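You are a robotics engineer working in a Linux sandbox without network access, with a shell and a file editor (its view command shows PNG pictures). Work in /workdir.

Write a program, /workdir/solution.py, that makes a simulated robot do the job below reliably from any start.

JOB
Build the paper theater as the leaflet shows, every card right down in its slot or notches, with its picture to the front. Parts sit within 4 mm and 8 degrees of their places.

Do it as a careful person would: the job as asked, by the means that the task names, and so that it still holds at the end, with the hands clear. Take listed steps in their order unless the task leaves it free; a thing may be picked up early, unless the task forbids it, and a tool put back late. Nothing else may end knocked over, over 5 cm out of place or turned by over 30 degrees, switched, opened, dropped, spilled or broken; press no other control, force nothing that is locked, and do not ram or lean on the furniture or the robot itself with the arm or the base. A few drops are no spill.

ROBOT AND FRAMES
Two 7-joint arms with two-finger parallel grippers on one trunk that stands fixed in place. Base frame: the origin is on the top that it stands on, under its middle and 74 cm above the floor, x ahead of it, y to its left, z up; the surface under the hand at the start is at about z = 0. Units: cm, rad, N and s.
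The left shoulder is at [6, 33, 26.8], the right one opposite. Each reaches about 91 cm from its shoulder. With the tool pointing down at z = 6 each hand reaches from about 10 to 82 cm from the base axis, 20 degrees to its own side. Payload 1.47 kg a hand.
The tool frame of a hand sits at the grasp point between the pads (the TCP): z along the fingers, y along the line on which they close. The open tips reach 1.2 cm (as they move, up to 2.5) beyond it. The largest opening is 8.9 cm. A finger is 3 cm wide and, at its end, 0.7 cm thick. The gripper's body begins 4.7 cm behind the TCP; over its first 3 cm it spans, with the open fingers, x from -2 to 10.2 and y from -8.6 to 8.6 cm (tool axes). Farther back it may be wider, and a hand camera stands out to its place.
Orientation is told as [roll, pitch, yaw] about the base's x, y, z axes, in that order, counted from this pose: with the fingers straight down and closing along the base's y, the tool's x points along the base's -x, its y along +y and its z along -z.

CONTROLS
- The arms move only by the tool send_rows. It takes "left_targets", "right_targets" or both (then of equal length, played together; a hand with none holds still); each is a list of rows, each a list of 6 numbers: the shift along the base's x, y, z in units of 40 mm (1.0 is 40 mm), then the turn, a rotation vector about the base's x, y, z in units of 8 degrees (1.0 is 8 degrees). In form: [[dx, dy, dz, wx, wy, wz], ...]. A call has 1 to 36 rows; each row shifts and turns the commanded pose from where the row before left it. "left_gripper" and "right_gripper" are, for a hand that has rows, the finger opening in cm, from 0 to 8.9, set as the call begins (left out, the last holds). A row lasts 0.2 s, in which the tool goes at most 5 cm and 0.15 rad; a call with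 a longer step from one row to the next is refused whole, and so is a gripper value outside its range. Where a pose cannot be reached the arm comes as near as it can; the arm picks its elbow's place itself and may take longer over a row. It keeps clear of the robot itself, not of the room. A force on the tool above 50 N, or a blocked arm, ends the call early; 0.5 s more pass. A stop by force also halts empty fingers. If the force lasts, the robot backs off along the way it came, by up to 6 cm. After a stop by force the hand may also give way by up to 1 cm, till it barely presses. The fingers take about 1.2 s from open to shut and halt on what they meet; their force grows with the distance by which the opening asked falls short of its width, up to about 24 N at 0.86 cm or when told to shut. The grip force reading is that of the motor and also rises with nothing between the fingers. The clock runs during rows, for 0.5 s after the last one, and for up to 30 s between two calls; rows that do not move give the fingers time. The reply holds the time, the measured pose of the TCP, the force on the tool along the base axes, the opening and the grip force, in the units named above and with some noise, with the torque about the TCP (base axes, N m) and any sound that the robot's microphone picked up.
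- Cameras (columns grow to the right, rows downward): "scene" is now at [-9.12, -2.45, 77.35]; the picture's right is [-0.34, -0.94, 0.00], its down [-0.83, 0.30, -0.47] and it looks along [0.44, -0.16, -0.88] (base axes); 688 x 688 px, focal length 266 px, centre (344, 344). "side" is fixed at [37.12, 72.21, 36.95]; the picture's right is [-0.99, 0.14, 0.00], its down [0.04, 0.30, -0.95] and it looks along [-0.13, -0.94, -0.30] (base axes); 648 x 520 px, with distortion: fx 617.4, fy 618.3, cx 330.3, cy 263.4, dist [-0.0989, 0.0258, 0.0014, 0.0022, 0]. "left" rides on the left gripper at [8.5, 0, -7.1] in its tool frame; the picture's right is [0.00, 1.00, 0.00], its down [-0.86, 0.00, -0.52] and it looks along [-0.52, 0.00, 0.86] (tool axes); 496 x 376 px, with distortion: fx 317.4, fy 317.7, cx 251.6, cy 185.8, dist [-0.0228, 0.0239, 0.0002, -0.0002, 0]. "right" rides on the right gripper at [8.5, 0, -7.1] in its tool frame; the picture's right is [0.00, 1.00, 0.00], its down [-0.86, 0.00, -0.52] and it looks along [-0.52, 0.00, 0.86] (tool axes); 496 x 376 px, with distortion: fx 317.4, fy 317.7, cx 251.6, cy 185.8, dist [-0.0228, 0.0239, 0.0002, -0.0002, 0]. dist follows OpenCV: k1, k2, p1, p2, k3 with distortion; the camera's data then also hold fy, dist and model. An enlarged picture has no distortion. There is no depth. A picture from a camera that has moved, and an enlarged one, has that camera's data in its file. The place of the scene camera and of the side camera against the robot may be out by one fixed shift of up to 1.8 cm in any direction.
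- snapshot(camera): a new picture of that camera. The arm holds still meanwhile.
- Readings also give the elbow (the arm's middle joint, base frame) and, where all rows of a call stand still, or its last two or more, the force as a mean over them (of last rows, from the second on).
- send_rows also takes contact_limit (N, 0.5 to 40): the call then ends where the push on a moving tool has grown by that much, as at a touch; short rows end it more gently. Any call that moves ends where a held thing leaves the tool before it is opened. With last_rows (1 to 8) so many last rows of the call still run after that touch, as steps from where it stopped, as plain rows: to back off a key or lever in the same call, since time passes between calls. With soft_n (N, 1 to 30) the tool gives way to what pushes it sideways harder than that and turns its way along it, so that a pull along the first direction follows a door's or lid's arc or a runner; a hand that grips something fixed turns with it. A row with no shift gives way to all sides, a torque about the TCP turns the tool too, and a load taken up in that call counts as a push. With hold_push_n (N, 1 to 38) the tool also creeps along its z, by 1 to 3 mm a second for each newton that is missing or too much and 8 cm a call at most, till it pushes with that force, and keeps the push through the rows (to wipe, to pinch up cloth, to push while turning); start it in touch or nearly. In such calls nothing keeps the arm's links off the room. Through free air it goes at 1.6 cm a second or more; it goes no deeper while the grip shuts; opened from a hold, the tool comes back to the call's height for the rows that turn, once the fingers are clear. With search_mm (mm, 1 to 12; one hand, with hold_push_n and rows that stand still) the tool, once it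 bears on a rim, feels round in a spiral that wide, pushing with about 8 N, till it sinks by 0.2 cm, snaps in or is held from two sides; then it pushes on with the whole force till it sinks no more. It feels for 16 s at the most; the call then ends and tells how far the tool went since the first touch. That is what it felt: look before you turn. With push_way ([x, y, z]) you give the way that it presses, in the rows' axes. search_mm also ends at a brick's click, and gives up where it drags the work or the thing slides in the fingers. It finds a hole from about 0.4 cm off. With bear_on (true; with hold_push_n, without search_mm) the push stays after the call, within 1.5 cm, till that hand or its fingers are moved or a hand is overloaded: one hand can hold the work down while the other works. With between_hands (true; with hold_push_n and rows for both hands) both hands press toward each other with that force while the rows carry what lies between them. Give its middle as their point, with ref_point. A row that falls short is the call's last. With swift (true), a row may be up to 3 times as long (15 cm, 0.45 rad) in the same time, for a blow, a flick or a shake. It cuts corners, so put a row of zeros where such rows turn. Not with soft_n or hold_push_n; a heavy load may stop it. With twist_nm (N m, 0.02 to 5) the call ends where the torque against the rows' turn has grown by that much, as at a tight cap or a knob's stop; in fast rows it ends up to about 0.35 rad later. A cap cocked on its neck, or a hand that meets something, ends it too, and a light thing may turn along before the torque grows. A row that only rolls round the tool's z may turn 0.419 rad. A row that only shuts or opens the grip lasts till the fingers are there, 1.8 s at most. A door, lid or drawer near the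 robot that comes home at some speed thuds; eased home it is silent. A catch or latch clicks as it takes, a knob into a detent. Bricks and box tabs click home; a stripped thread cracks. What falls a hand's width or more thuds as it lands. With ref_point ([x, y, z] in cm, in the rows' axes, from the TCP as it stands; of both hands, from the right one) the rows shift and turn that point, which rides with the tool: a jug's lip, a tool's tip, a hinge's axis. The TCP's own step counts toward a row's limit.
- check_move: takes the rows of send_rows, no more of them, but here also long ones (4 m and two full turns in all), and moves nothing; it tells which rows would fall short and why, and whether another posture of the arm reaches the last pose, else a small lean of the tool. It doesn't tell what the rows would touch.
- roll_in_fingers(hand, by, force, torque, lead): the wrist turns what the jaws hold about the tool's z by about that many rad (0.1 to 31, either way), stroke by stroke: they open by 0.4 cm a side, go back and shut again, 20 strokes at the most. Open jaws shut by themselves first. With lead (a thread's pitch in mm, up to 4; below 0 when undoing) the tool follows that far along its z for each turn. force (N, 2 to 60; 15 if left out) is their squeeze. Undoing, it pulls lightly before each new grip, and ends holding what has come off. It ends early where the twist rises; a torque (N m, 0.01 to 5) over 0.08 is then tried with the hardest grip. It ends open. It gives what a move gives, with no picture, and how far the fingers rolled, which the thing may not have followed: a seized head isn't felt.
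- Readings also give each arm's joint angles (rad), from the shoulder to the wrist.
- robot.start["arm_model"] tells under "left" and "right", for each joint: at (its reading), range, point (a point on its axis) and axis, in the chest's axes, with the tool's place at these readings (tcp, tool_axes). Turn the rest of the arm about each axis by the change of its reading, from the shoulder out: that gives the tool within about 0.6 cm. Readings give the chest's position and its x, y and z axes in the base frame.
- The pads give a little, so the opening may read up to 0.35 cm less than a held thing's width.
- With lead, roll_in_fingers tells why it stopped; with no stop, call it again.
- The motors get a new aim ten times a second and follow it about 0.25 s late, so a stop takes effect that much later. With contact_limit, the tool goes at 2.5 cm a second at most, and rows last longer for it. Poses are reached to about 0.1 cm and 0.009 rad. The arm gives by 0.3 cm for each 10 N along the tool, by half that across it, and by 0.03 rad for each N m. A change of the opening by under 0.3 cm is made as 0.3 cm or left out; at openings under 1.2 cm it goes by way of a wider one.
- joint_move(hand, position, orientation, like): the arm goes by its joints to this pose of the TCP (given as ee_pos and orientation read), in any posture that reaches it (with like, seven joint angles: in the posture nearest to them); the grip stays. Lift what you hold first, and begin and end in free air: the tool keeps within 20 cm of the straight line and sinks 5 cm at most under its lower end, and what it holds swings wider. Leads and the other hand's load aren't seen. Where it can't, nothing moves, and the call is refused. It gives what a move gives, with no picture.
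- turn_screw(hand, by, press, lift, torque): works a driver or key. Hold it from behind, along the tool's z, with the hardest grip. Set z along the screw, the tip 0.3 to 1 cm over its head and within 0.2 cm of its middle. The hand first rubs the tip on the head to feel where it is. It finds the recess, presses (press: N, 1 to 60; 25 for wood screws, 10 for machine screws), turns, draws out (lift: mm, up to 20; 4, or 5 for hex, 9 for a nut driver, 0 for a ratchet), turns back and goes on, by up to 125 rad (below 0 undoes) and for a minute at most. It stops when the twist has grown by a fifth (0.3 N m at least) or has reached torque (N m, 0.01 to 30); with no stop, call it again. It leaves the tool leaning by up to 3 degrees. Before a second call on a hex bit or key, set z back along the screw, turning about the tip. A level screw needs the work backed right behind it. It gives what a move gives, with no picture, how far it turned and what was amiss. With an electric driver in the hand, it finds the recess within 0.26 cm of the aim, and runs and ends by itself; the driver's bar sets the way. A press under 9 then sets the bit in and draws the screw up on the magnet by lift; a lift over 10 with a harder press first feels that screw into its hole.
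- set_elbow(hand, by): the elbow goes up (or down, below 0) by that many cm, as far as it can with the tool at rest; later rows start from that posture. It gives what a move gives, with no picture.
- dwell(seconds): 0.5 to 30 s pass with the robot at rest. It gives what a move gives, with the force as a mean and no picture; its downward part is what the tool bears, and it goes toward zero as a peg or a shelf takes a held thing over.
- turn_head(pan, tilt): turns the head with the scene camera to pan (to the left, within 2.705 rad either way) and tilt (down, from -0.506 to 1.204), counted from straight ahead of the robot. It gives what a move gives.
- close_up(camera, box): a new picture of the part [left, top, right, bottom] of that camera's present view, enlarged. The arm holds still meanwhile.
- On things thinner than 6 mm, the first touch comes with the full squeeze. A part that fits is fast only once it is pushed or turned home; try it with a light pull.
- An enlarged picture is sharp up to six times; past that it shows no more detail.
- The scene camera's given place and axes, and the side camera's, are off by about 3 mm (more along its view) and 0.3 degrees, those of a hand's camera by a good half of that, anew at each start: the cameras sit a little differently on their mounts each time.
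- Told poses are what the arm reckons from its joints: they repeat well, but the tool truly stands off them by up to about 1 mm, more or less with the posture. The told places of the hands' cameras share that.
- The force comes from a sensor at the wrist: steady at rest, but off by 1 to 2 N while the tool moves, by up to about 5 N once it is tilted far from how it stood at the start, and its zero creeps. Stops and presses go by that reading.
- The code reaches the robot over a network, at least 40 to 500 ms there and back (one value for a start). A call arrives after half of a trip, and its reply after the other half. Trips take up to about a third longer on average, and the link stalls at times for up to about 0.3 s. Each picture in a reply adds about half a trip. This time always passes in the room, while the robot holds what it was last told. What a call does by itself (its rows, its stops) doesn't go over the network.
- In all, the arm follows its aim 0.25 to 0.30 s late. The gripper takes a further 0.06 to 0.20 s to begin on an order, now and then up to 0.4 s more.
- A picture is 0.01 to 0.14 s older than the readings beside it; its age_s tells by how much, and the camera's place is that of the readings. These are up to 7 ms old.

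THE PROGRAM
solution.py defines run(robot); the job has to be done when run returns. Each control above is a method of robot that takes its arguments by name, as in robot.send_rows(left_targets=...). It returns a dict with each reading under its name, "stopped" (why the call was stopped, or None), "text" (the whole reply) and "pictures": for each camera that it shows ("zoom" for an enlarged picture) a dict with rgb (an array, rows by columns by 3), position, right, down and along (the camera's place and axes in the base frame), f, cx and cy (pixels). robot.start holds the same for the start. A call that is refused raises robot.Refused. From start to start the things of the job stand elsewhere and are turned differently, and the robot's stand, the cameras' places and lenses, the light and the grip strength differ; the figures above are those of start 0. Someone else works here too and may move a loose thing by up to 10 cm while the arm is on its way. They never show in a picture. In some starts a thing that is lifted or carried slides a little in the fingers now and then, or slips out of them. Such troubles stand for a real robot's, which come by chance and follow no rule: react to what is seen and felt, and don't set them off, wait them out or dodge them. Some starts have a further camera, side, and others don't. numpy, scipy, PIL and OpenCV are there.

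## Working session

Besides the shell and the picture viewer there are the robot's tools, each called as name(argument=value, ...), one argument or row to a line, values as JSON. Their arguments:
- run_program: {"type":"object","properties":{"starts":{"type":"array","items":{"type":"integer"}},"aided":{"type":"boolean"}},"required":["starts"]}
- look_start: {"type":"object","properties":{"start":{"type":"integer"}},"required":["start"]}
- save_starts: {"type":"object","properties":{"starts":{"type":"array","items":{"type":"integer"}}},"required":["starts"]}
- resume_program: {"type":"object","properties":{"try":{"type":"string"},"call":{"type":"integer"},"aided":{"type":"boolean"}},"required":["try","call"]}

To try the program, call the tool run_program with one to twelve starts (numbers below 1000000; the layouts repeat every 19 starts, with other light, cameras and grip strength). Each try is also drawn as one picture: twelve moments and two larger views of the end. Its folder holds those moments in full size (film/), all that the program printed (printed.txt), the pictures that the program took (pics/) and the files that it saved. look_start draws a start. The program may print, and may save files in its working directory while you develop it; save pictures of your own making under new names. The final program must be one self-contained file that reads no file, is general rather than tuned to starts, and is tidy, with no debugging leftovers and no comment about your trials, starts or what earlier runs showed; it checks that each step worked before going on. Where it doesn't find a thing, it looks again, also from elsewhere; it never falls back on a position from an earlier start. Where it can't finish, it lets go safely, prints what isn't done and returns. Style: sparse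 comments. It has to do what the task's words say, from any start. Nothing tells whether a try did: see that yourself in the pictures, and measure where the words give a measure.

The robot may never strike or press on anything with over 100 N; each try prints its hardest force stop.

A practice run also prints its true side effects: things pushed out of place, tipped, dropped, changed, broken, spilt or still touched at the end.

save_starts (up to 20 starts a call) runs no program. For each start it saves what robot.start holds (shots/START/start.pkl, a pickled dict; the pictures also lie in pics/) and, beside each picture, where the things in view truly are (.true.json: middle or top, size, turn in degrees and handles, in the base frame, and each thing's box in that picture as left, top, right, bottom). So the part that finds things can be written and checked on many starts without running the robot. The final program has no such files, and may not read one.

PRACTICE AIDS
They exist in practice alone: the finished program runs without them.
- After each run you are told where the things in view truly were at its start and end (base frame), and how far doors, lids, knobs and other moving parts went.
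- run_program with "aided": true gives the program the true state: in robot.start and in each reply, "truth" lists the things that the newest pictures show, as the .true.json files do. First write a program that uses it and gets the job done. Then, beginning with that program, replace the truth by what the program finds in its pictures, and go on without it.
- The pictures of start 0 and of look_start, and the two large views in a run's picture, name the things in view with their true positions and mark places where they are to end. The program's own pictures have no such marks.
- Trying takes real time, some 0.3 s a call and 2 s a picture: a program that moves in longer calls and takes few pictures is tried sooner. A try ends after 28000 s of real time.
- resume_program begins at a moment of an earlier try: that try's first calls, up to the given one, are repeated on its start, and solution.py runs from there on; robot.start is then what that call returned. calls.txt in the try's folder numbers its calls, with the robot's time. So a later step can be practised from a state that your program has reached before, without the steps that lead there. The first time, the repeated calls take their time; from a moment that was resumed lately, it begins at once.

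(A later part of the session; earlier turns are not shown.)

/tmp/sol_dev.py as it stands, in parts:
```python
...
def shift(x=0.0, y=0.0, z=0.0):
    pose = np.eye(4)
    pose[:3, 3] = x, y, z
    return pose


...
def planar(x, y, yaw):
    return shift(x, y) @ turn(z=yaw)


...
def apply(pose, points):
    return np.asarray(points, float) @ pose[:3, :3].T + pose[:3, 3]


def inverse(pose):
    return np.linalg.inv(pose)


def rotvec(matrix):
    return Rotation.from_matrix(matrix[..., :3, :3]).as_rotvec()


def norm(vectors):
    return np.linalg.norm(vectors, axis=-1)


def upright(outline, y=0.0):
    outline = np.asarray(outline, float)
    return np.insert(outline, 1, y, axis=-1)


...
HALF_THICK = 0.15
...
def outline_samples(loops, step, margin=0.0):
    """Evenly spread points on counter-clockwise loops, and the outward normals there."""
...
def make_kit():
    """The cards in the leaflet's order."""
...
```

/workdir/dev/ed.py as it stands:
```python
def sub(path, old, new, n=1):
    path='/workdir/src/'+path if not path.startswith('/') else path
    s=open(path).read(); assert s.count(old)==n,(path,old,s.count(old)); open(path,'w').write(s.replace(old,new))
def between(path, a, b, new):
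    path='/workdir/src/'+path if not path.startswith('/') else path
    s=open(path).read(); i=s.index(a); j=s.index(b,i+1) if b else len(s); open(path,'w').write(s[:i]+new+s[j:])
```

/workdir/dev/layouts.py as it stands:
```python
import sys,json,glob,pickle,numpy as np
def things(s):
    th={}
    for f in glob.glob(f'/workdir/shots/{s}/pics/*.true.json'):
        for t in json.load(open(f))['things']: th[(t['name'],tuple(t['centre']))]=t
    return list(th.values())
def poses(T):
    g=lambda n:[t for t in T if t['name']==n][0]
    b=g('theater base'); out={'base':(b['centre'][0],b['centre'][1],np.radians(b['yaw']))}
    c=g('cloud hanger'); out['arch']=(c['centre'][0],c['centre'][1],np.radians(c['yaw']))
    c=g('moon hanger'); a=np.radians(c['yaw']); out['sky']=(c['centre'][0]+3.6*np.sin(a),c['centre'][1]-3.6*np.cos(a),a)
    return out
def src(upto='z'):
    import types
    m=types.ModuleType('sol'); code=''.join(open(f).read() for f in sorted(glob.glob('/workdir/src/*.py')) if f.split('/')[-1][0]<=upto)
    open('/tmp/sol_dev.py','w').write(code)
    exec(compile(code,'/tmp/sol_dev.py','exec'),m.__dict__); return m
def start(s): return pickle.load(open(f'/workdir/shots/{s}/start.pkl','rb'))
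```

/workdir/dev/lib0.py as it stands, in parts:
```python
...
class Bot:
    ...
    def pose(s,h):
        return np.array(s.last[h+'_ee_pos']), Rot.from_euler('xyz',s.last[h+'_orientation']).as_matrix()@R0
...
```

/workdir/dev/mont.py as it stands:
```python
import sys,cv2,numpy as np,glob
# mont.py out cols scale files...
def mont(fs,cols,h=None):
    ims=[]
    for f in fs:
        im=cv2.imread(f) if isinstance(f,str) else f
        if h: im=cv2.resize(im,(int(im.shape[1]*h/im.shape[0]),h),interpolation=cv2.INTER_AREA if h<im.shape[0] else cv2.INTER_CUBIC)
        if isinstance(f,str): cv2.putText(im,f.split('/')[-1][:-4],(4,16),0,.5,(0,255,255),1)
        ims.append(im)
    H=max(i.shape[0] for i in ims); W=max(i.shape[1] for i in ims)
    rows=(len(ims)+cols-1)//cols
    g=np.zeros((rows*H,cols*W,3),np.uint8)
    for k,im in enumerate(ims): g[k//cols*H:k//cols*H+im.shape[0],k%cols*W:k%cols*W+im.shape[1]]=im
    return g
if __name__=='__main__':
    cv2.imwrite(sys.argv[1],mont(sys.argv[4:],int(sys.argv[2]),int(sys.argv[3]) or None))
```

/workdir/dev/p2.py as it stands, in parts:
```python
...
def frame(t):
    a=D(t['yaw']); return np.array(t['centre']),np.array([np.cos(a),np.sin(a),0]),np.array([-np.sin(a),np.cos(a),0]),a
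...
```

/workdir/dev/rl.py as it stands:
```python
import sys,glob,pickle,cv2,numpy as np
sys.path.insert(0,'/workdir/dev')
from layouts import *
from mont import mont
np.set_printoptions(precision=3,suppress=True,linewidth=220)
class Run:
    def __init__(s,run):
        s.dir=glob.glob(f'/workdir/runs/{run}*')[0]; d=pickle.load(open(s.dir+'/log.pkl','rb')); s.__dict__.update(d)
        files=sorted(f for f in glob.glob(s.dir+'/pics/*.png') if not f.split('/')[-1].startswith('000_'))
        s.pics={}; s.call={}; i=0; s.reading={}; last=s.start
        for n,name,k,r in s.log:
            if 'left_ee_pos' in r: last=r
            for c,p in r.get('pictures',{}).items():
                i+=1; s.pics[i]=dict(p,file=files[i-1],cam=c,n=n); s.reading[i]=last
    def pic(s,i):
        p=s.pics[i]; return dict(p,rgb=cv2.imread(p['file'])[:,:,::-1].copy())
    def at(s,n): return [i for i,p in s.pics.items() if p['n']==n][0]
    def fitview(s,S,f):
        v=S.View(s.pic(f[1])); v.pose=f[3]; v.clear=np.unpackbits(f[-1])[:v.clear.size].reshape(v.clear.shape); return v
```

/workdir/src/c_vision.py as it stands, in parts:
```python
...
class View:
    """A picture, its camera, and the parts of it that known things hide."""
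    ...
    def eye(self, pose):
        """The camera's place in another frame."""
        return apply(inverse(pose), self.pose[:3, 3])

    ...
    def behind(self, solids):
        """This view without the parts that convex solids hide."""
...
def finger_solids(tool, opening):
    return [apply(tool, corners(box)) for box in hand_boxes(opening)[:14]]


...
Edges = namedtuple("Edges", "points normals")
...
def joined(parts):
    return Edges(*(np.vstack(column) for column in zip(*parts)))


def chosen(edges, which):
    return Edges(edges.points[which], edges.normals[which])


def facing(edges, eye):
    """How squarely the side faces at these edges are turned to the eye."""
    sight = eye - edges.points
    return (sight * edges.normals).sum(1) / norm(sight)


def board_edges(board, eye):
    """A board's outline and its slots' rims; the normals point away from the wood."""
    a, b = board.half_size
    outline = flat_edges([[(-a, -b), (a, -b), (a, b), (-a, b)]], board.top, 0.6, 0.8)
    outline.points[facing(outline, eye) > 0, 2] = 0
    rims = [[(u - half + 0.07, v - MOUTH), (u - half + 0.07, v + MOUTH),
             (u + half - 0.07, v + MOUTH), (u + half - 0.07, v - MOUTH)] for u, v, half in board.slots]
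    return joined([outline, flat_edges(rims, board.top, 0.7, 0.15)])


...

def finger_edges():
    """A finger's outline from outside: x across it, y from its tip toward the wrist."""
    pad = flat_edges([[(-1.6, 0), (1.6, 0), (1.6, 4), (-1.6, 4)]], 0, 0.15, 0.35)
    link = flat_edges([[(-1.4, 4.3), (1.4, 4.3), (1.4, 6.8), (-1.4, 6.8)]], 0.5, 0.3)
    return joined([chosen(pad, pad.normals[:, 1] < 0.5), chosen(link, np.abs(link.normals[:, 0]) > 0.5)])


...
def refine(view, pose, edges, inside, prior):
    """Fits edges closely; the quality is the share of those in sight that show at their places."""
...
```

View /tmp/m1.png

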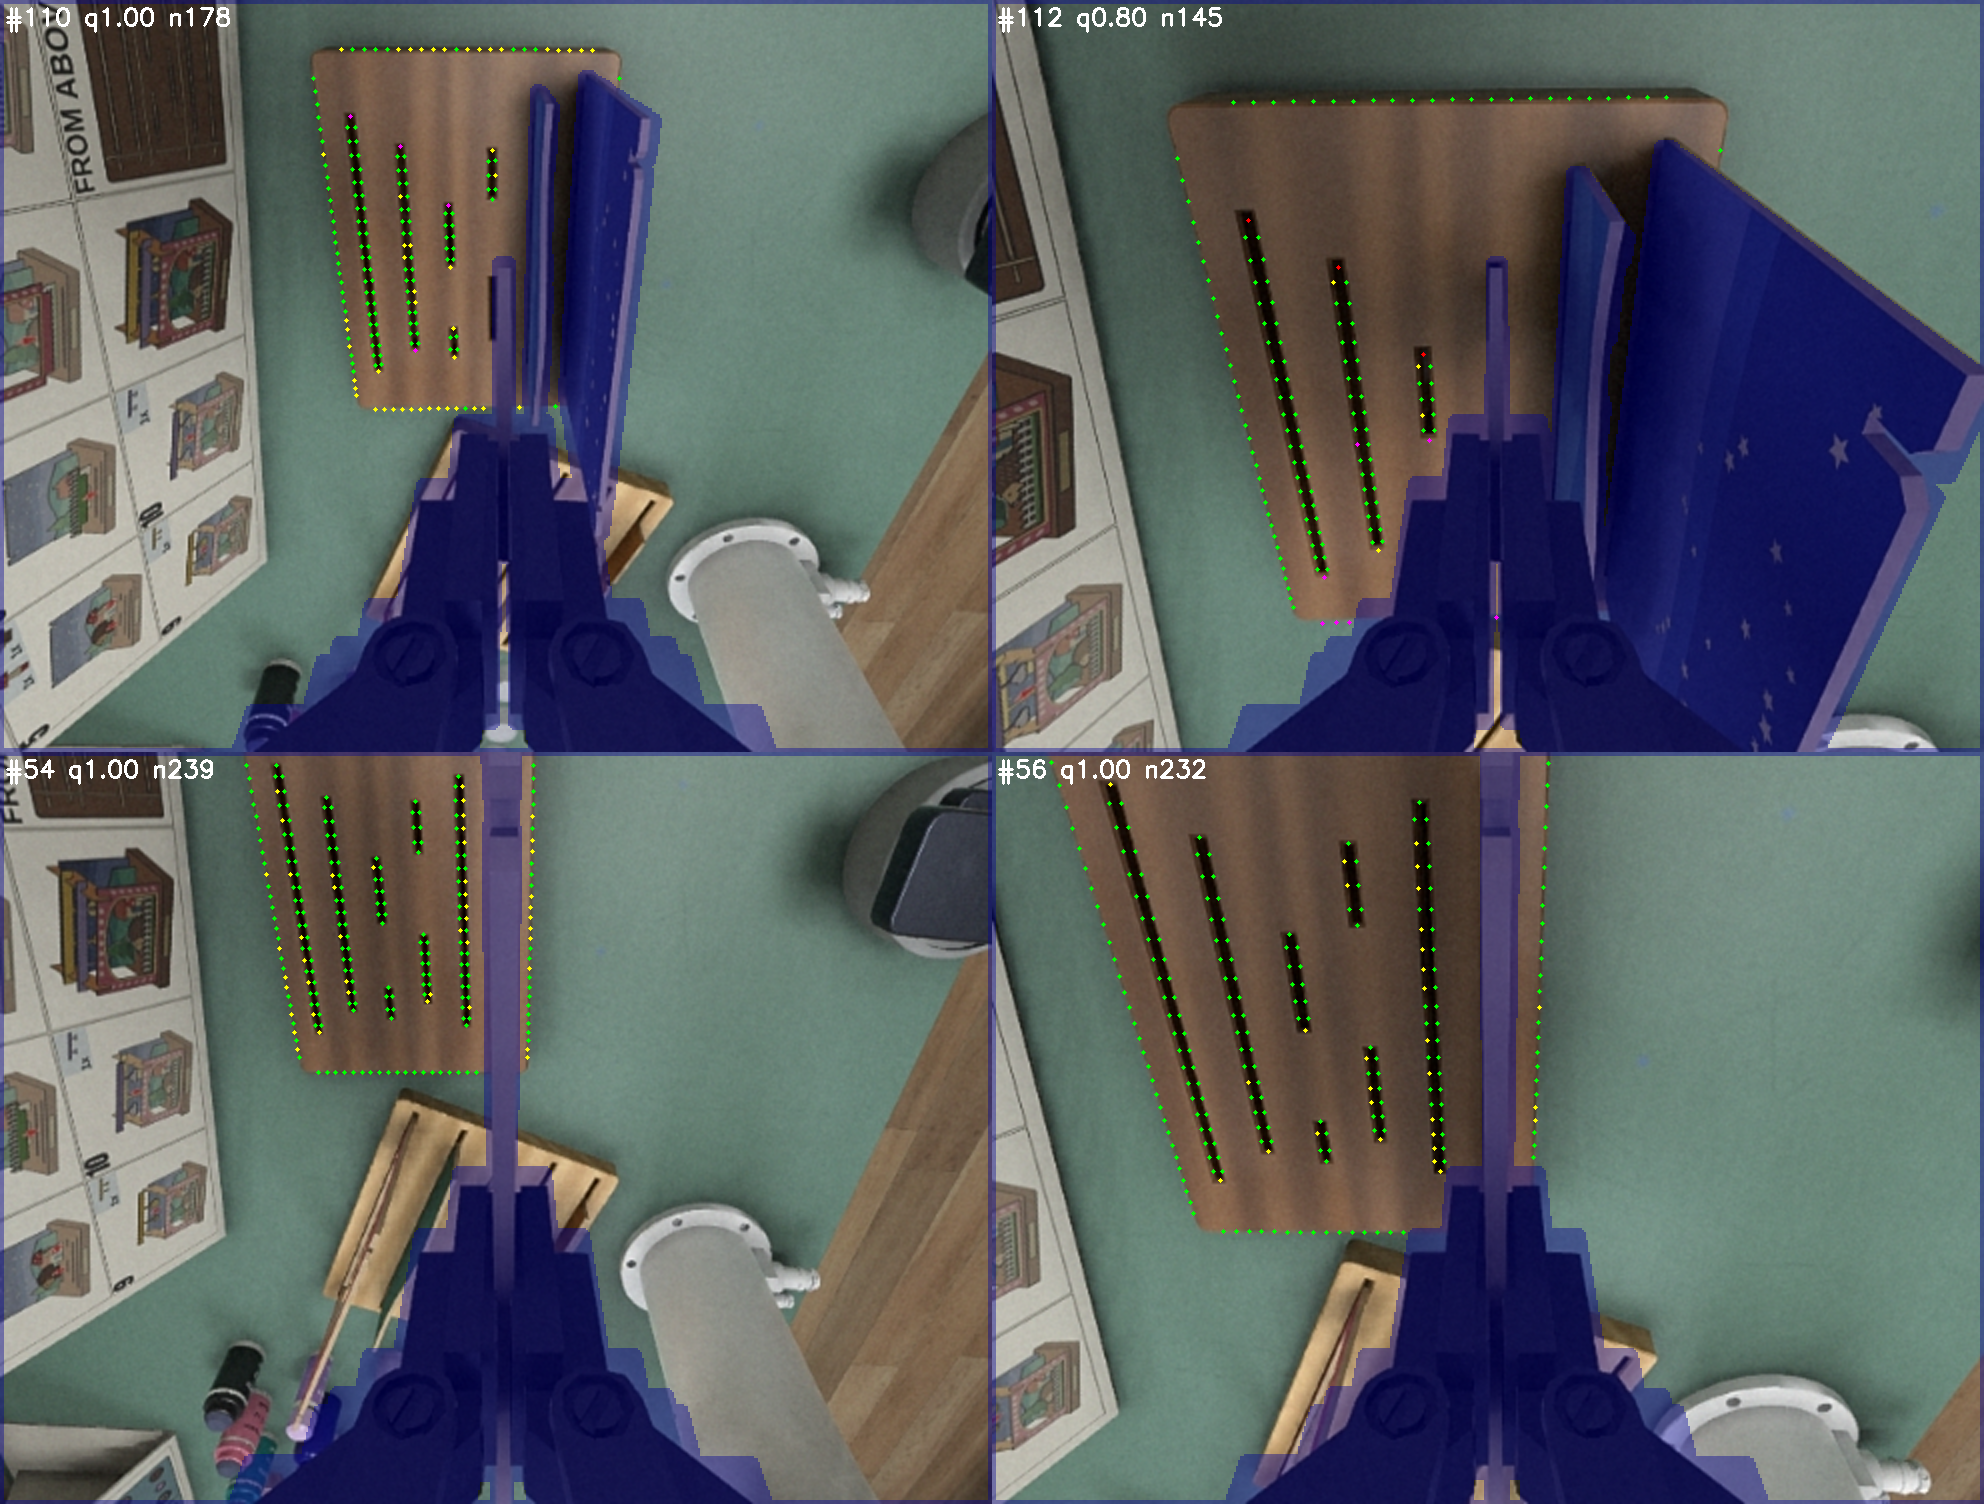

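```bash
cd /workdir; export OMP_NUM_THREADS=1 OPENBLAS_NUM_THREADS=1; python3 - <<'EOF'
import sys; sys.path.insert(0,'/workdir/dev')
from ed import *
sub('c_vision.py','''    outline.points[facing(outline, eye) > 0, 2] = 0
''','''    side_shows = facing(outline, eye)
    outline.points[side_shows > 0.3, 2] = 0
    outline = chosen(outline, (side_shows < 0.03) | (side_shows > 0.3))
''')
sub('c_vision.py','''def finger_edges():''','''def top_edges(card):
    """Both rims of a card's upper cut edge, in the card's own frame."""
    points, normals = outline_samples(card.loops[:1], 0.2, 0.06)
    points = points[(normals[:, 1] > 0.5) & (points[:, 1] > 0.5 * card.height)]
    return joined([Edges(upright(points, side * HALF_THICK), np.tile((0.0, side, 0), (len(points), 1))) for side in (-1, 1)])


def finger_edges():''')
EOF
cat > dev/t_edge.py <<'EOF'
import sys; sys.path.insert(0,'/workdir/dev')
from rl import *
S=src('d'); C={c.name:c for c in S.make_kit()}
def tool(r,h):
    p=S.shift(*r[h+'_ee_pos']); p[:3,:3]=S.Rotation.from_euler('xyz',r[h+'_orientation']).as_matrix(); return p@S.TOOL_DOWN
ims=[]
for run in sys.argv[1:]:
    R=Run(run); print(run); hold=None
    for f in R.fits:
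        if f[0]=='card':
            card=C[f[2]]; r=R.reading[f[1]]; h=min(S.HANDS,key=lambda h:S.norm(np.array(r[h+'_ee_pos'])-(38,0,42)))
            t=tool(r,h); v=S.View(R.pic(f[1])); v.pose=f[3]; eye=v.eye(t); hold=S.inverse(t)@f[7][0]; hold=S.shift(*(-hold[1,3]*eye/eye[1]))@hold; k=0
        elif hold is not None and f[2]=='base' and R.pics[f[1]]['cam']==h and f[6]==0:
            r=R.reading[f[1]]
            if not 0.12<r[h+'_opening']<0.55 or card.half_width<5: continue
            v=S.View(R.pic(f[1])); v.pose=f[3]; t=tool(r,h); v=v.behind(S.finger_solids(t,0.3))
            e=S.top_edges(card); pose=t@hold
            e=S.chosen(e,S.apply(hold,e.points)[:,0]>1.6)
            fit=S.refine(v,pose,e,None,(1e-4,0.2,1e-4,1e-5,1e-5,0.02))
            d=S.inverse(t)@fit.pose@S.inverse(hold)
            print('  #%d %-12s %-5s q%.2f n%d  y at x=2: %.3f  x=8: %.3f  yaw %.1f mrad'%(R.pics[f[1]]['n'],card.name,h,fit.quality,fit.count,S.apply(d,(2,0,0))[1],S.apply(d,(8,0,0))[1],1000*S.rotvec(d)[2]))
EOF
python3 dev/t_edge.py 009_start0 009_start3 009_start5 008
```

```text
009_start0
  #73 night sky    right q0.92 n43  y at x=2: -0.116  x=8: 0.172  yaw 48.0 mrad
  #75 night sky    right q1.00 n46  y at x=2: -0.026  x=8: -0.052  yaw -4.4 mrad
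  #99 hill         left  q1.00 n62  y at x=2: -0.060  x=8: -0.056  yaw 0.6 mrad
  #101 hill         left  q1.00 n62  y at x=2: -0.013  x=8: -0.007  yaw 1.0 mrad
  #236 fence        right q0.99 n73  y at x=2: -0.040  x=8: -0.067  yaw -4.4 mrad
  #238 fence        right q1.00 n74  y at x=2: -0.009  x=8: -0.025  yaw -2.8 mrad
  #258 stage arch   left  q0.98 n46  y at x=2: -0.034  x=8: -0.033  yaw 0.2 mrad
  #260 stage arch   left  q1.00 n50  y at x=2: -0.022  x=8: -0.000  yaw 3.5 mrad
  #285 stage arch   left  q1.00 n48  y at x=2: -0.020  x=8: 0.022  yaw 6.9 mrad
  #287 stage arch   left  q1.00 n48  y at x=2: -0.021  x=8: 0.019  yaw 6.6 mrad
  #312 stage arch   left  q0.96 n48  y at x=2: -0.020  x=8: -0.011  yaw 1.5 mrad
  #314 stage arch   left  q1.00 n50  y at x=2: -0.040  x=8: -0.016  yaw 4.0 mrad
  #335 left rail    left  q1.00 n50  y at x=2: 0.025  x=8: 0.026  yaw 0.2 mrad
  #337 left rail    left  q1.00 n50  y at x=2: 0.011  x=8: 0.002  yaw -1.4 mrad
  #357 right rail   right q0.98 n51  y at x=2: -0.064  x=8: -0.091  yaw -4.4 mrad
  #359 right rail   right q0.98 n51  y at x=2: -0.069  x=8: -0.083  yaw -2.4 mrad
  #378 moon hanger  right q1.00 n56  y at x=2: -0.006  x=8: -0.014  yaw -1.3 mrad
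  #380 moon hanger  right q1.00 n58  y at x=2: -0.018  x=8: -0.020  yaw -0.4 mrad
  #400 cloud hanger left  q0.88 n44  y at x=2: -0.007  x=8: 0.007  yaw 2.3 mrad
  #402 cloud hanger left  q1.00 n50  y at x=2: 0.009  x=8: 0.020  yaw 1.9 mrad
009_start3
  #54 night sky    right q0.94 n45  y at x=2: -0.000  x=8: 0.084  yaw 14.0 mrad
  #56 night sky    right q1.00 n48  y at x=2: -0.034  x=8: -0.048  yaw -2.3 mrad
  #81 hill         left  q0.98 n63  y at x=2: 0.015  x=8: 0.014  yaw -0.2 mrad
  #83 hill         left  q1.00 n64  y at x=2: 0.025  x=8: 0.025  yaw 0.0 mrad
009_start5
  #54 night sky    right q0.67 n33  y at x=2: 0.013  x=8: 0.007  yaw -1.1 mrad
  #56 night sky    right q1.00 n50  y at x=2: 0.016  x=8: 0.008  yaw -1.4 mrad
  #78 hill         right q1.00 n56  y at x=2: 0.017  x=8: 0.034  yaw 2.7 mrad
  #80 hill         right q1.00 n56  y at x=2: -0.022  x=8: -0.007  yaw 2.6 mrad
  #99 hill         right q1.00 n58  y at x=2: -0.021  x=8: -0.008  yaw 2.1 mrad
  #101 hill         right q1.00 n58  y at x=2: -0.007  x=8: 0.014  yaw 3.5 mrad
  #240 fence        right q0.97 n81  y at x=2: -0.065  x=8: -0.032  yaw 5.4 mrad
  #242 fence        right q0.98 n82  y at x=2: -0.050  x=8: -0.030  yaw 3.4 mrad
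  #262 stage arch   left  q0.96 n46  y at x=2: -0.003  x=8: -0.031  yaw -4.7 mrad
  #264 stage arch   left  q0.96 n46  y at x=2: 0.027  x=8: -0.002  yaw -4.9 mrad
  #289 left rail    right q0.98 n47  y at x=2: -0.051  x=8: -0.027  yaw 4.1 mrad
  #291 left rail    right q0.98 n47  y at x=2: -0.014  x=8: 0.003  yaw 3.0 mrad
  #310 left rail    right q1.00 n50  y at x=2: 0.010  x=8: 0.034  yaw 4.0 mrad
  #312 left rail    right q0.98 n49  y at x=2: -0.022  x=8: 0.002  yaw 4.0 mrad
008
  #17 stage arch   left  q0.56 n26  y at x=2: 0.010  x=8: -0.030  yaw -6.7 mrad
  #19 stage arch   left  q0.94 n45  y at x=2: -0.030  x=8: -0.052  yaw -3.5 mrad
  #53 left rail    left  q0.50 n23  y at x=2: 0.058  x=8: 0.173  yaw 19.1 mrad
  #55 left rail    left  q1.00 n48  y at x=2: -0.018  x=8: -0.036  yaw -2.9 mrad
  #79 right rail   right q0.46 n21  y at x=2: 0.044  x=8: 0.144  yaw 16.7 mrad
  #81 right rail   right q1.00 n48  y at x=2: -0.003  x=8: -0.002  yaw 0.2 mrad
  #103 moon hanger  right q0.44 n21  y at x=2: -0.056  x=8: -0.090  yaw -5.7 mrad
  #105 moon hanger  right q1.00 n50  y at x=2: -0.013  x=8: -0.014  yaw -0.0 mrad
  #129 cloud hanger left  q0.36 n16  y at x=2: -0.036  x=8: -0.055  yaw -3.1 mrad
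  #131 cloud hanger left  q0.98 n47  y at x=2: -0.021  x=8: -0.033  yaw -2.0 mrad
```

```bash
cd /workdir; export OMP_NUM_THREADS=1 OPENBLAS_NUM_THREADS=1; python3 - <<'EOF'
import sys; sys.path.insert(0,'/workdir/dev')
from rl import *
S=src('d'); R=Run('009_start0')
def tool(r,h):
    p=S.shift(*r[h+'_ee_pos']); p[:3,:3]=S.Rotation.from_euler('xyz',r[h+'_orientation']).as_matrix(); return p@S.TOOL_DOWN
B=S.planar(36.73,-12.06,np.radians(-135.95))@S.shift(0,-6,0.7); Bi=S.inverse(B)
for n,name,k,r in R.log:
    if 256<=n<=270 or 310<=n<=316:
        rows=np.array(k.get('left_targets',[[0]*6])); tot=rows.sum(0); d=Bi[:3,:3]@tot[:3]*4; w=Bi[:3,:3]@tot[3:]*np.radians(8)*1000
        s='%d %s rows %d sum'%(n,name[:6],len(rows))+str(np.round(d,2))+str(np.round(w))
        if 'left_ee_pos' in r:
            t=Bi@tool(r,'left'); 
            if n==256: flip=np.round(t[:3,:3])
            s+=' t%.1f tcp'%r['t']+str(np.round(t[:3,3],2))+str(np.round(1000*S.rotvec(t[:3,:3]@flip.T)))+' foot v %.2f'%S.apply(t,(0,0,14.05))[1]+' F'+str(np.round(Bi[:3,:3]@r['left_ft_force'],1))+str(np.round(Bi[:3,:3]@r['left_ft_torque'],2))
        if r.get('pictures'):
            p=r['pictures']['left']; s+=' cam '+str(np.round(S.apply(Bi,p['position']),2))+' keys %s'%[a for a in p if a not in('position','right','down','along','f','cx','cy','fy','dist')]
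        print(s, (r.get('stopped') or '')[:90])
EOF
```

```text
256 joint_ rows 1 sum[0. 0. 0.][0. 0. 0.] t599.9 tcp[-0.01 -0.06 32.77][-2. -2. -2.] foot v -0.09 F[ 0.4  0.  -0.4][ 0.01  0.08 -0.01] 
257 send_r rows 1 sum[0. 0. 0.][0. 0. 0.] t600.8 tcp[ 0.01 -0.05 32.76][-3. -2. -1.] foot v -0.09 F[ 0.4  0.  -0.4][ 0.01  0.07 -0.01] 
258 snapsh rows 1 sum[0. 0. 0.][0. 0. 0.] cam [-8.4   0.05 39.75] keys ['model', 'age_s'] 
259 send_r rows 34 sum[ -0.06   0.08 -16.08][ 3.  3. -2.] t608.8 tcp[-0.06  0.   16.64][ 4.  5. -1.] foot v 0.06 F[ 0.7 -0.1  0.1][ 0.03  0.13 -0.01] 
260 snapsh rows 1 sum[0. 0. 0.][0. 0. 0.] cam [-8.43  0.08 23.7 ] keys ['model', 'age_s'] 
261 send_r rows 25 sum[ 0.09 -0.01 -2.96][-4. -4.  2.] t613.6 tcp[-0.07  0.06 15.19][-1. -5. -2.] foot v 0.04 F[-0.5 -0.5  0.6][ 0.01  0.06 -0.04] stopped in row 18 (left hand): the force on the tool changed by as much as was asked; the 
262 send_r rows 3 sum[0.   0.   1.29][0. 0. 0.] t615.0 tcp[ 0.06  0.   16.49][-2. -7. -2.] foot v -0.02 F[-0.   0.1 -0.2][-0.02  0.01 -0.01] 
263 send_r rows 24 sum[-0.02  0.13 -2.81][1. 7. 2.] t618.5 tcp[ 0.02  0.22 15.54][2. 0. 6.] foot v 0.25 F[-0.1 -0.3  0.8][ 0.04  0.03 -0.01] stopped in row 14 (left hand): the force on the tool changed by as much as was asked; the 
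264 send_r rows 2 sum[0.   0.   0.94][0. 0. 0.] t619.6 tcp[ 0.01  0.15 16.54][ 2. 12.  6.] foot v 0.18 F[0.4 0.  0.1][-0.    0.07 -0.01] 
265 send_r rows 25 sum[ 0.03 -0.29 -2.86][ -3. -11.  -6.] t624.0 tcp[-0.09 -0.05 15.18][-2. -7. -3.] foot v -0.08 F[-0.9 -0.2  1.5][ 0.05  0.14 -0.02] stopped in row 18 (left hand): the force on the tool changed by as much as was asked; the 
266 send_r rows 3 sum[0.  0.  1.3][0. 0. 0.] t625.4 tcp[ 0.06 -0.17 16.45][-2. -7. -3.] foot v -0.19 F[ 0.   0.  -0.2][ 0.01  0.02 -0.02] 
267 send_r rows 25 sum[-0.03  0.45 -2.77][3. 9. 4.] t629.2 tcp[-0.01  0.39 15.53][ 0.  0. -3.] foot v 0.39 F[-0.2 -0.4  0.7][ 0.07  0.02 -0.01] stopped in row 15 (left hand): the force on the tool changed by as much as was asked; the 
268 send_r rows 2 sum[0.   0.   0.95][0. 0. 0.] t630.4 tcp[-0.    0.29 16.49][ 0.  0. -3.] foot v 0.29 F[ 0.3 -0.1 -0.1][ 0.03  0.06 -0.01] 
269 send_r rows 26 sum[ 0.04 -0.57 -2.81][0. 0. 4.] t634.4 tcp[ 0.04 -0.19 15.53][0. 0. 7.] foot v -0.19 F[ 0.1 -0.4  1. ][ 0.02 -0.02 -0.02] stopped in row 17 (left hand): the force on the tool changed by as much as was asked; the 
270 send_r rows 2 sum[0.   0.   0.95][0. 0. 0.] t635.6 tcp[ 0.05 -0.25 16.46][0. 0. 7.] foot v -0.25 F[ 0.5 -0.1 -0.1][ 0.02  0.09 -0.01] 
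310 joint_ rows 1 sum[0. 0. 0.][0. 0. 0.] t723.3 tcp[-0.63  0.66 33.1 ][ -2. -30.   6.] foot v 0.64 F[ 0.3 -0.1  0. ][ 0.02  0.06 -0.01] 
311 send_r rows 1 sum[0. 0. 0.][0. 0. 0.] t724.3 tcp[-0.64  0.66 33.07][ -3. -30.   6.] foot v 0.62 F[ 0.2 -0.3 -0.2][ 0.06  0.06 -0.01] 
312 snapsh rows 1 sum[0. 0. 0.][0. 0. 0.] cam [-9.25  0.71 39.81] keys ['model', 'age_s'] 
313 send_r rows 34 sum[  0.34  -0.61 -16.07][ 3. -3. -8.] t732.4 tcp[-0.29  0.02 17.01][  2. -36.  -2.] foot v 0.05 F[ 0.  -0.3 -0.2][ 0.05  0.02 -0.01] 
314 snapsh rows 1 sum[0. 0. 0.][0. 0. 0.] cam [-8.95  0.09 23.7 ] keys ['model', 'age_s'] 
315 send_r rows 26 sum[ 0.06 -0.01 -3.01][-1.  4.  4.] t738.8 tcp[-0.28  0.12 14.32][  2. -35.  -1.] foot v 0.15 F[-0.6 -1.5  5.2][-0.08 -0.06 -0.09] 
316 send_r rows 3 sum[0. 0. 0.][0. 0. 0.] t740.6 tcp[-0.26  0.09 14.33][  0. -33.   1.] foot v 0.09 F[ 0.1 -0.4  0.3][ 0.08  0.05 -0.01] 
```

```bash
cd /workdir; export OMP_NUM_THREADS=1 OPENBLAS_NUM_THREADS=1; python3 - <<'EOF'
import sys; sys.path.insert(0,'/workdir/dev')
from rl import *
R=Run('007'); last=None
for n,name,k,r in R.log:
    if 'right_ee_pos' in r and n>1:
        q=np.array(r['right_joint angles'])
        if last is None or np.abs(q-last).max()>0.0005: print(n,r['right_ee_pos'],r['right_orientation'],q, '' if last is None else np.round((q-last)*1000))
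        last=q
# orientation grid
O=[]
for run in ('009_start0','009_start3','009_start5','006'):
    R=Run(run)
    for h in ('left','right'):
        o=np.array([r[h+'_orientation'] for n,name,k,r in R.log if h+'_ee_pos' in r and name=='send_rows' and h+'_targets' in k and not r['stopped']])
        up=o[np.abs(o[:,:2]).max(1)<0.02]
        print(run,h,'roll',np.unique(np.round(up[:,0]*1000),return_counts=True))
EOF
```

```text
2 [36.03, -3.0, 24.99] [0.0, -0.002, -1.702] [ 0.806 -0.162 -0.021  2.154 -0.003  1.152 -0.651] 
3 [36.04, -3.0, 24.98] [-0.002, -0.002, -1.7] [ 0.808 -0.162 -0.021  2.154 -0.003  1.152 -0.653] [ 2.  0.  0.  0.  0.  0. -2.]
9 [36.15, -3.05, 24.96] [-0.002, -0.002, -1.702] [ 0.806 -0.159 -0.023  2.15  -0.003  1.152 -0.654] [-2.  3. -2. -4.  0.  0. -1.]
10 [36.14, -3.05, 24.96] [-0.002, -0.002, -1.7] [ 0.806 -0.161 -0.023  2.15  -0.003  1.152 -0.654] [ 0. -2.  0.  0.  0.  0.  0.]
14 [36.28, -3.05, 24.98] [-0.002, -0.002, -1.702] [ 0.806 -0.157 -0.024  2.149 -0.003  1.152 -0.656] [ 0.  4. -1. -1.  0.  0. -2.]
15 [36.26, -3.04, 24.98] [-0.002, -0.002, -1.7] [ 0.806 -0.157 -0.023  2.149 -0.003  1.152 -0.656] [0. 0. 1. 0. 0. 0. 0.]
23 [36.13, -3.04, 24.96] [-0.002, -0.002, -1.7] [ 0.806 -0.161 -0.023  2.152 -0.003  1.152 -0.654] [ 0. -4.  0.  3.  0.  0.  2.]
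24 [36.14, -3.04, 24.96] [-0.002, -0.002, -1.7] [ 0.806 -0.161 -0.023  2.15  -0.003  1.152 -0.654] [ 0.  0.  0. -2.  0.  0.  0.]
28 [36.14, -3.04, 24.96] [-0.001, -0.002, -1.691] [ 0.806 -0.161 -0.023  2.152 -0.003  1.152 -0.663] [ 0.  0.  0.  2.  0.  0. -9.]
33 [36.14, -3.04, 24.95] [-0.002, -0.002, -1.682] [ 0.808 -0.161 -0.023  2.152 -0.003  1.152 -0.672] [ 2.  0.  0.  0.  0.  0. -9.]
34 [36.14, -3.04, 24.95] [-0.002, -0.002, -1.682] [ 0.806 -0.161 -0.023  2.152 -0.003  1.152 -0.672] [-2.  0.  0.  0.  0.  0.  0.]
39 [36.15, -3.03, 24.96] [-0.011, -0.002, -1.684] [ 0.806 -0.155 -0.026  2.145  0.002  1.159 -0.677] [ 0.  6. -3. -7.  5.  7. -5.]
40 [36.13, -3.02, 24.96] [-0.011, -0.002, -1.683] [ 0.806 -0.155 -0.024  2.145  0.002  1.159 -0.677] [0. 0. 2. 0. 0. 0. 0.]
41 [36.13, -3.02, 24.96] [-0.011, -0.002, -1.683] [ 0.806 -0.155 -0.026  2.145  0.002  1.159 -0.677] [ 0.  0. -2.  0.  0.  0.  0.]
44 [36.14, -3.03, 24.96] [-0.019, -0.004, -1.684] [ 0.806 -0.15  -0.028  2.138  0.009  1.168 -0.684] [ 0.  5. -2. -7.  7.  9. -7.]
45 [36.14, -3.02, 24.95] [-0.019, -0.004, -1.682] [ 0.806 -0.15  -0.028  2.138  0.009  1.166 -0.684] [ 0.  0.  0.  0.  0. -2.  0.]
46 [36.12, -3.03, 24.93] [-0.002, -0.002, -1.702] [ 0.806 -0.161 -0.021  2.152 -0.003  1.152 -0.654] [  0. -11.   7.  14. -12. -14.  30.]
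47 [36.4, -3.02, 19.0] [-0.002, -0.002, -1.702] [ 0.798 -0.096 -0.017  2.26  -0.002  0.979 -0.66 ] [  -8.   65.    4.  108.    1. -173.   -6.]
48 [36.2, -2.83, 25.0] [0.0, 0.0, -1.7] [ 0.792 -0.155 -0.007  2.145 -0.002  1.152 -0.656] [  -6.  -59.   10. -115.    0.  173.    4.]
49 [36.5, -2.89, 18.97] [-0.002, -0.002, -1.702] [ 0.784 -0.089 -0.005  2.255  0.     0.977 -0.661] [  -8.   66.    2.  110.    2. -175.   -5.]
50 [36.35, -2.81, 25.04] [0.0, 0.0, -1.702] [ 0.778 -0.152  0.003  2.142  0.     1.152 -0.658] [  -6.  -63.    8. -113.    0.  175.    3.]
51 [36.61, -2.76, 18.97] [-0.002, -0.002, -1.702] [ 0.771 -0.084  0.009  2.25   0.     0.977 -0.661] [  -7.   68.    6.  108.    0. -175.   -3.]
52 [36.39, -2.68, 25.02] [0.0, 0.0, -1.7] [ 0.766 -0.147  0.017  2.136  0.003  1.152 -0.658] [  -5.  -63.    8. -114.    3.  175.    3.]
53 [36.39, -2.67, 24.63] [-0.002, -0.002, -1.702] [ 0.766 -0.143  0.017  2.143  0.003  1.143 -0.658] [ 0.  4.  0.  7.  0. -9.  0.]
54 [36.39, -2.63, 24.43] [-0.002, -0.002, -1.7] [ 0.766 -0.14   0.017  2.147  0.003  1.136 -0.658] [ 0.  3.  0.  4.  0. -7.  0.]
55 [36.39, -2.65, 24.05] [-0.002, -0.002, -1.7] [ 0.766 -0.138  0.017  2.155  0.003  1.126 -0.658] [  0.   2.   0.   8.   0. -10.   0.]
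56 [36.4, -2.63, 23.74] [-0.002, -0.002, -1.7] [ 0.764 -0.136  0.019  2.161  0.003  1.119 -0.658] [-2.  2.  2.  6.  0. -7.  0.]
57 [36.42, -2.65, 23.54] [-0.002, -0.002, -1.7] [ 0.764 -0.134  0.019  2.166  0.003  1.112 -0.658] [ 0.  2.  0.  5.  0. -7.  0.]
58 [36.43, -2.63, 23.16] [-0.002, -0.002, -1.7] [ 0.764 -0.129  0.019  2.173  0.003  1.101 -0.658] [  0.   5.   0.   7.   0. -11.   0.]
59 [36.44, -2.63, 22.79] [-0.002, -0.002, -1.7] [ 0.764 -0.127  0.019  2.18   0.003  1.091 -0.658] [  0.   2.   0.   7.   0. -10.   0.]
60 [36.37, -2.61, 22.57] [-0.002, -0.002, -1.7] [ 0.764 -0.126  0.021  2.185  0.003  1.084 -0.658] [ 0.  1.  2.  5.  0. -7.  0.]
61 [36.41, -2.64, 22.25] [-0.002, -0.002, -1.7] [ 0.764 -0.122  0.021  2.192  0.003  1.075 -0.658] [ 0.  4.  0.  7.  0. -9.  0.]
62 [36.4, -2.62, 21.98] [-0.002, -0.002, -1.7] [ 0.763 -0.119  0.021  2.197  0.003  1.065 -0.658] [ -1.   3.   0.   5.   0. -10.   0.]
63 [36.41, -2.65, 21.68] [-0.002, -0.002, -1.7] [ 0.763 -0.117  0.021  2.203  0.003  1.058 -0.658] [ 0.  2.  0.  6.  0. -7.  0.]
64 [36.41, -2.62, 21.39] [-0.002, -0.002, -1.702] [ 0.763 -0.113  0.021  2.208  0.003  1.049 -0.658] [ 0.  4.  0.  5.  0. -9.  0.]
009_start0 left roll (array([-7., -5., -4., -3., -2.,  0.,  1.,  2.,  3.,  4.,  5.]), array([ 4,  3,  4,  1, 10, 27,  2, 11,  3,  6,  3]))
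009_start0 right roll (array([-3., -2., -1.,  0.,  2.,  5.]), array([ 3, 11,  1, 13,  3,  2]))
009_start3 left roll (array([-4., -3., -2.,  0.,  2.,  4.]), array([1, 1, 2, 3, 1, 1]))
009_start3 right roll (array([-3., -2., -1.,  0.,  2.,  3.]), array([ 1,  5,  2, 11,  4,  1]))
009_start5 left roll (array([-5., -4., -3., -2.,  0.,  2.,  3.,  4.,  5.]), array([ 2,  4,  1, 15,  9,  6,  2,  1,  2]))
009_start5 right roll (array([-7., -5., -4., -3., -2., -1.,  0.,  2.,  3.,  5.,  7.]), array([ 4,  8,  3,  1, 11,  2, 15,  7,  5,  4,  2]))
006 left roll (array([-5., -4., -3., -2.,  0.,  2.,  3.,  4.,  5.,  6.,  7.]), array([2, 4, 2, 8, 3, 7, 3, 6, 1, 2, 1]))
006 right roll (array([-5., -4., -3., -2., -1.,  0.,  1.,  2.,  3.,  4.,  5.,  7.]), array([ 9,  4,  2, 14,  1, 13,  2, 14,  6,  5,  3,  1]))
```

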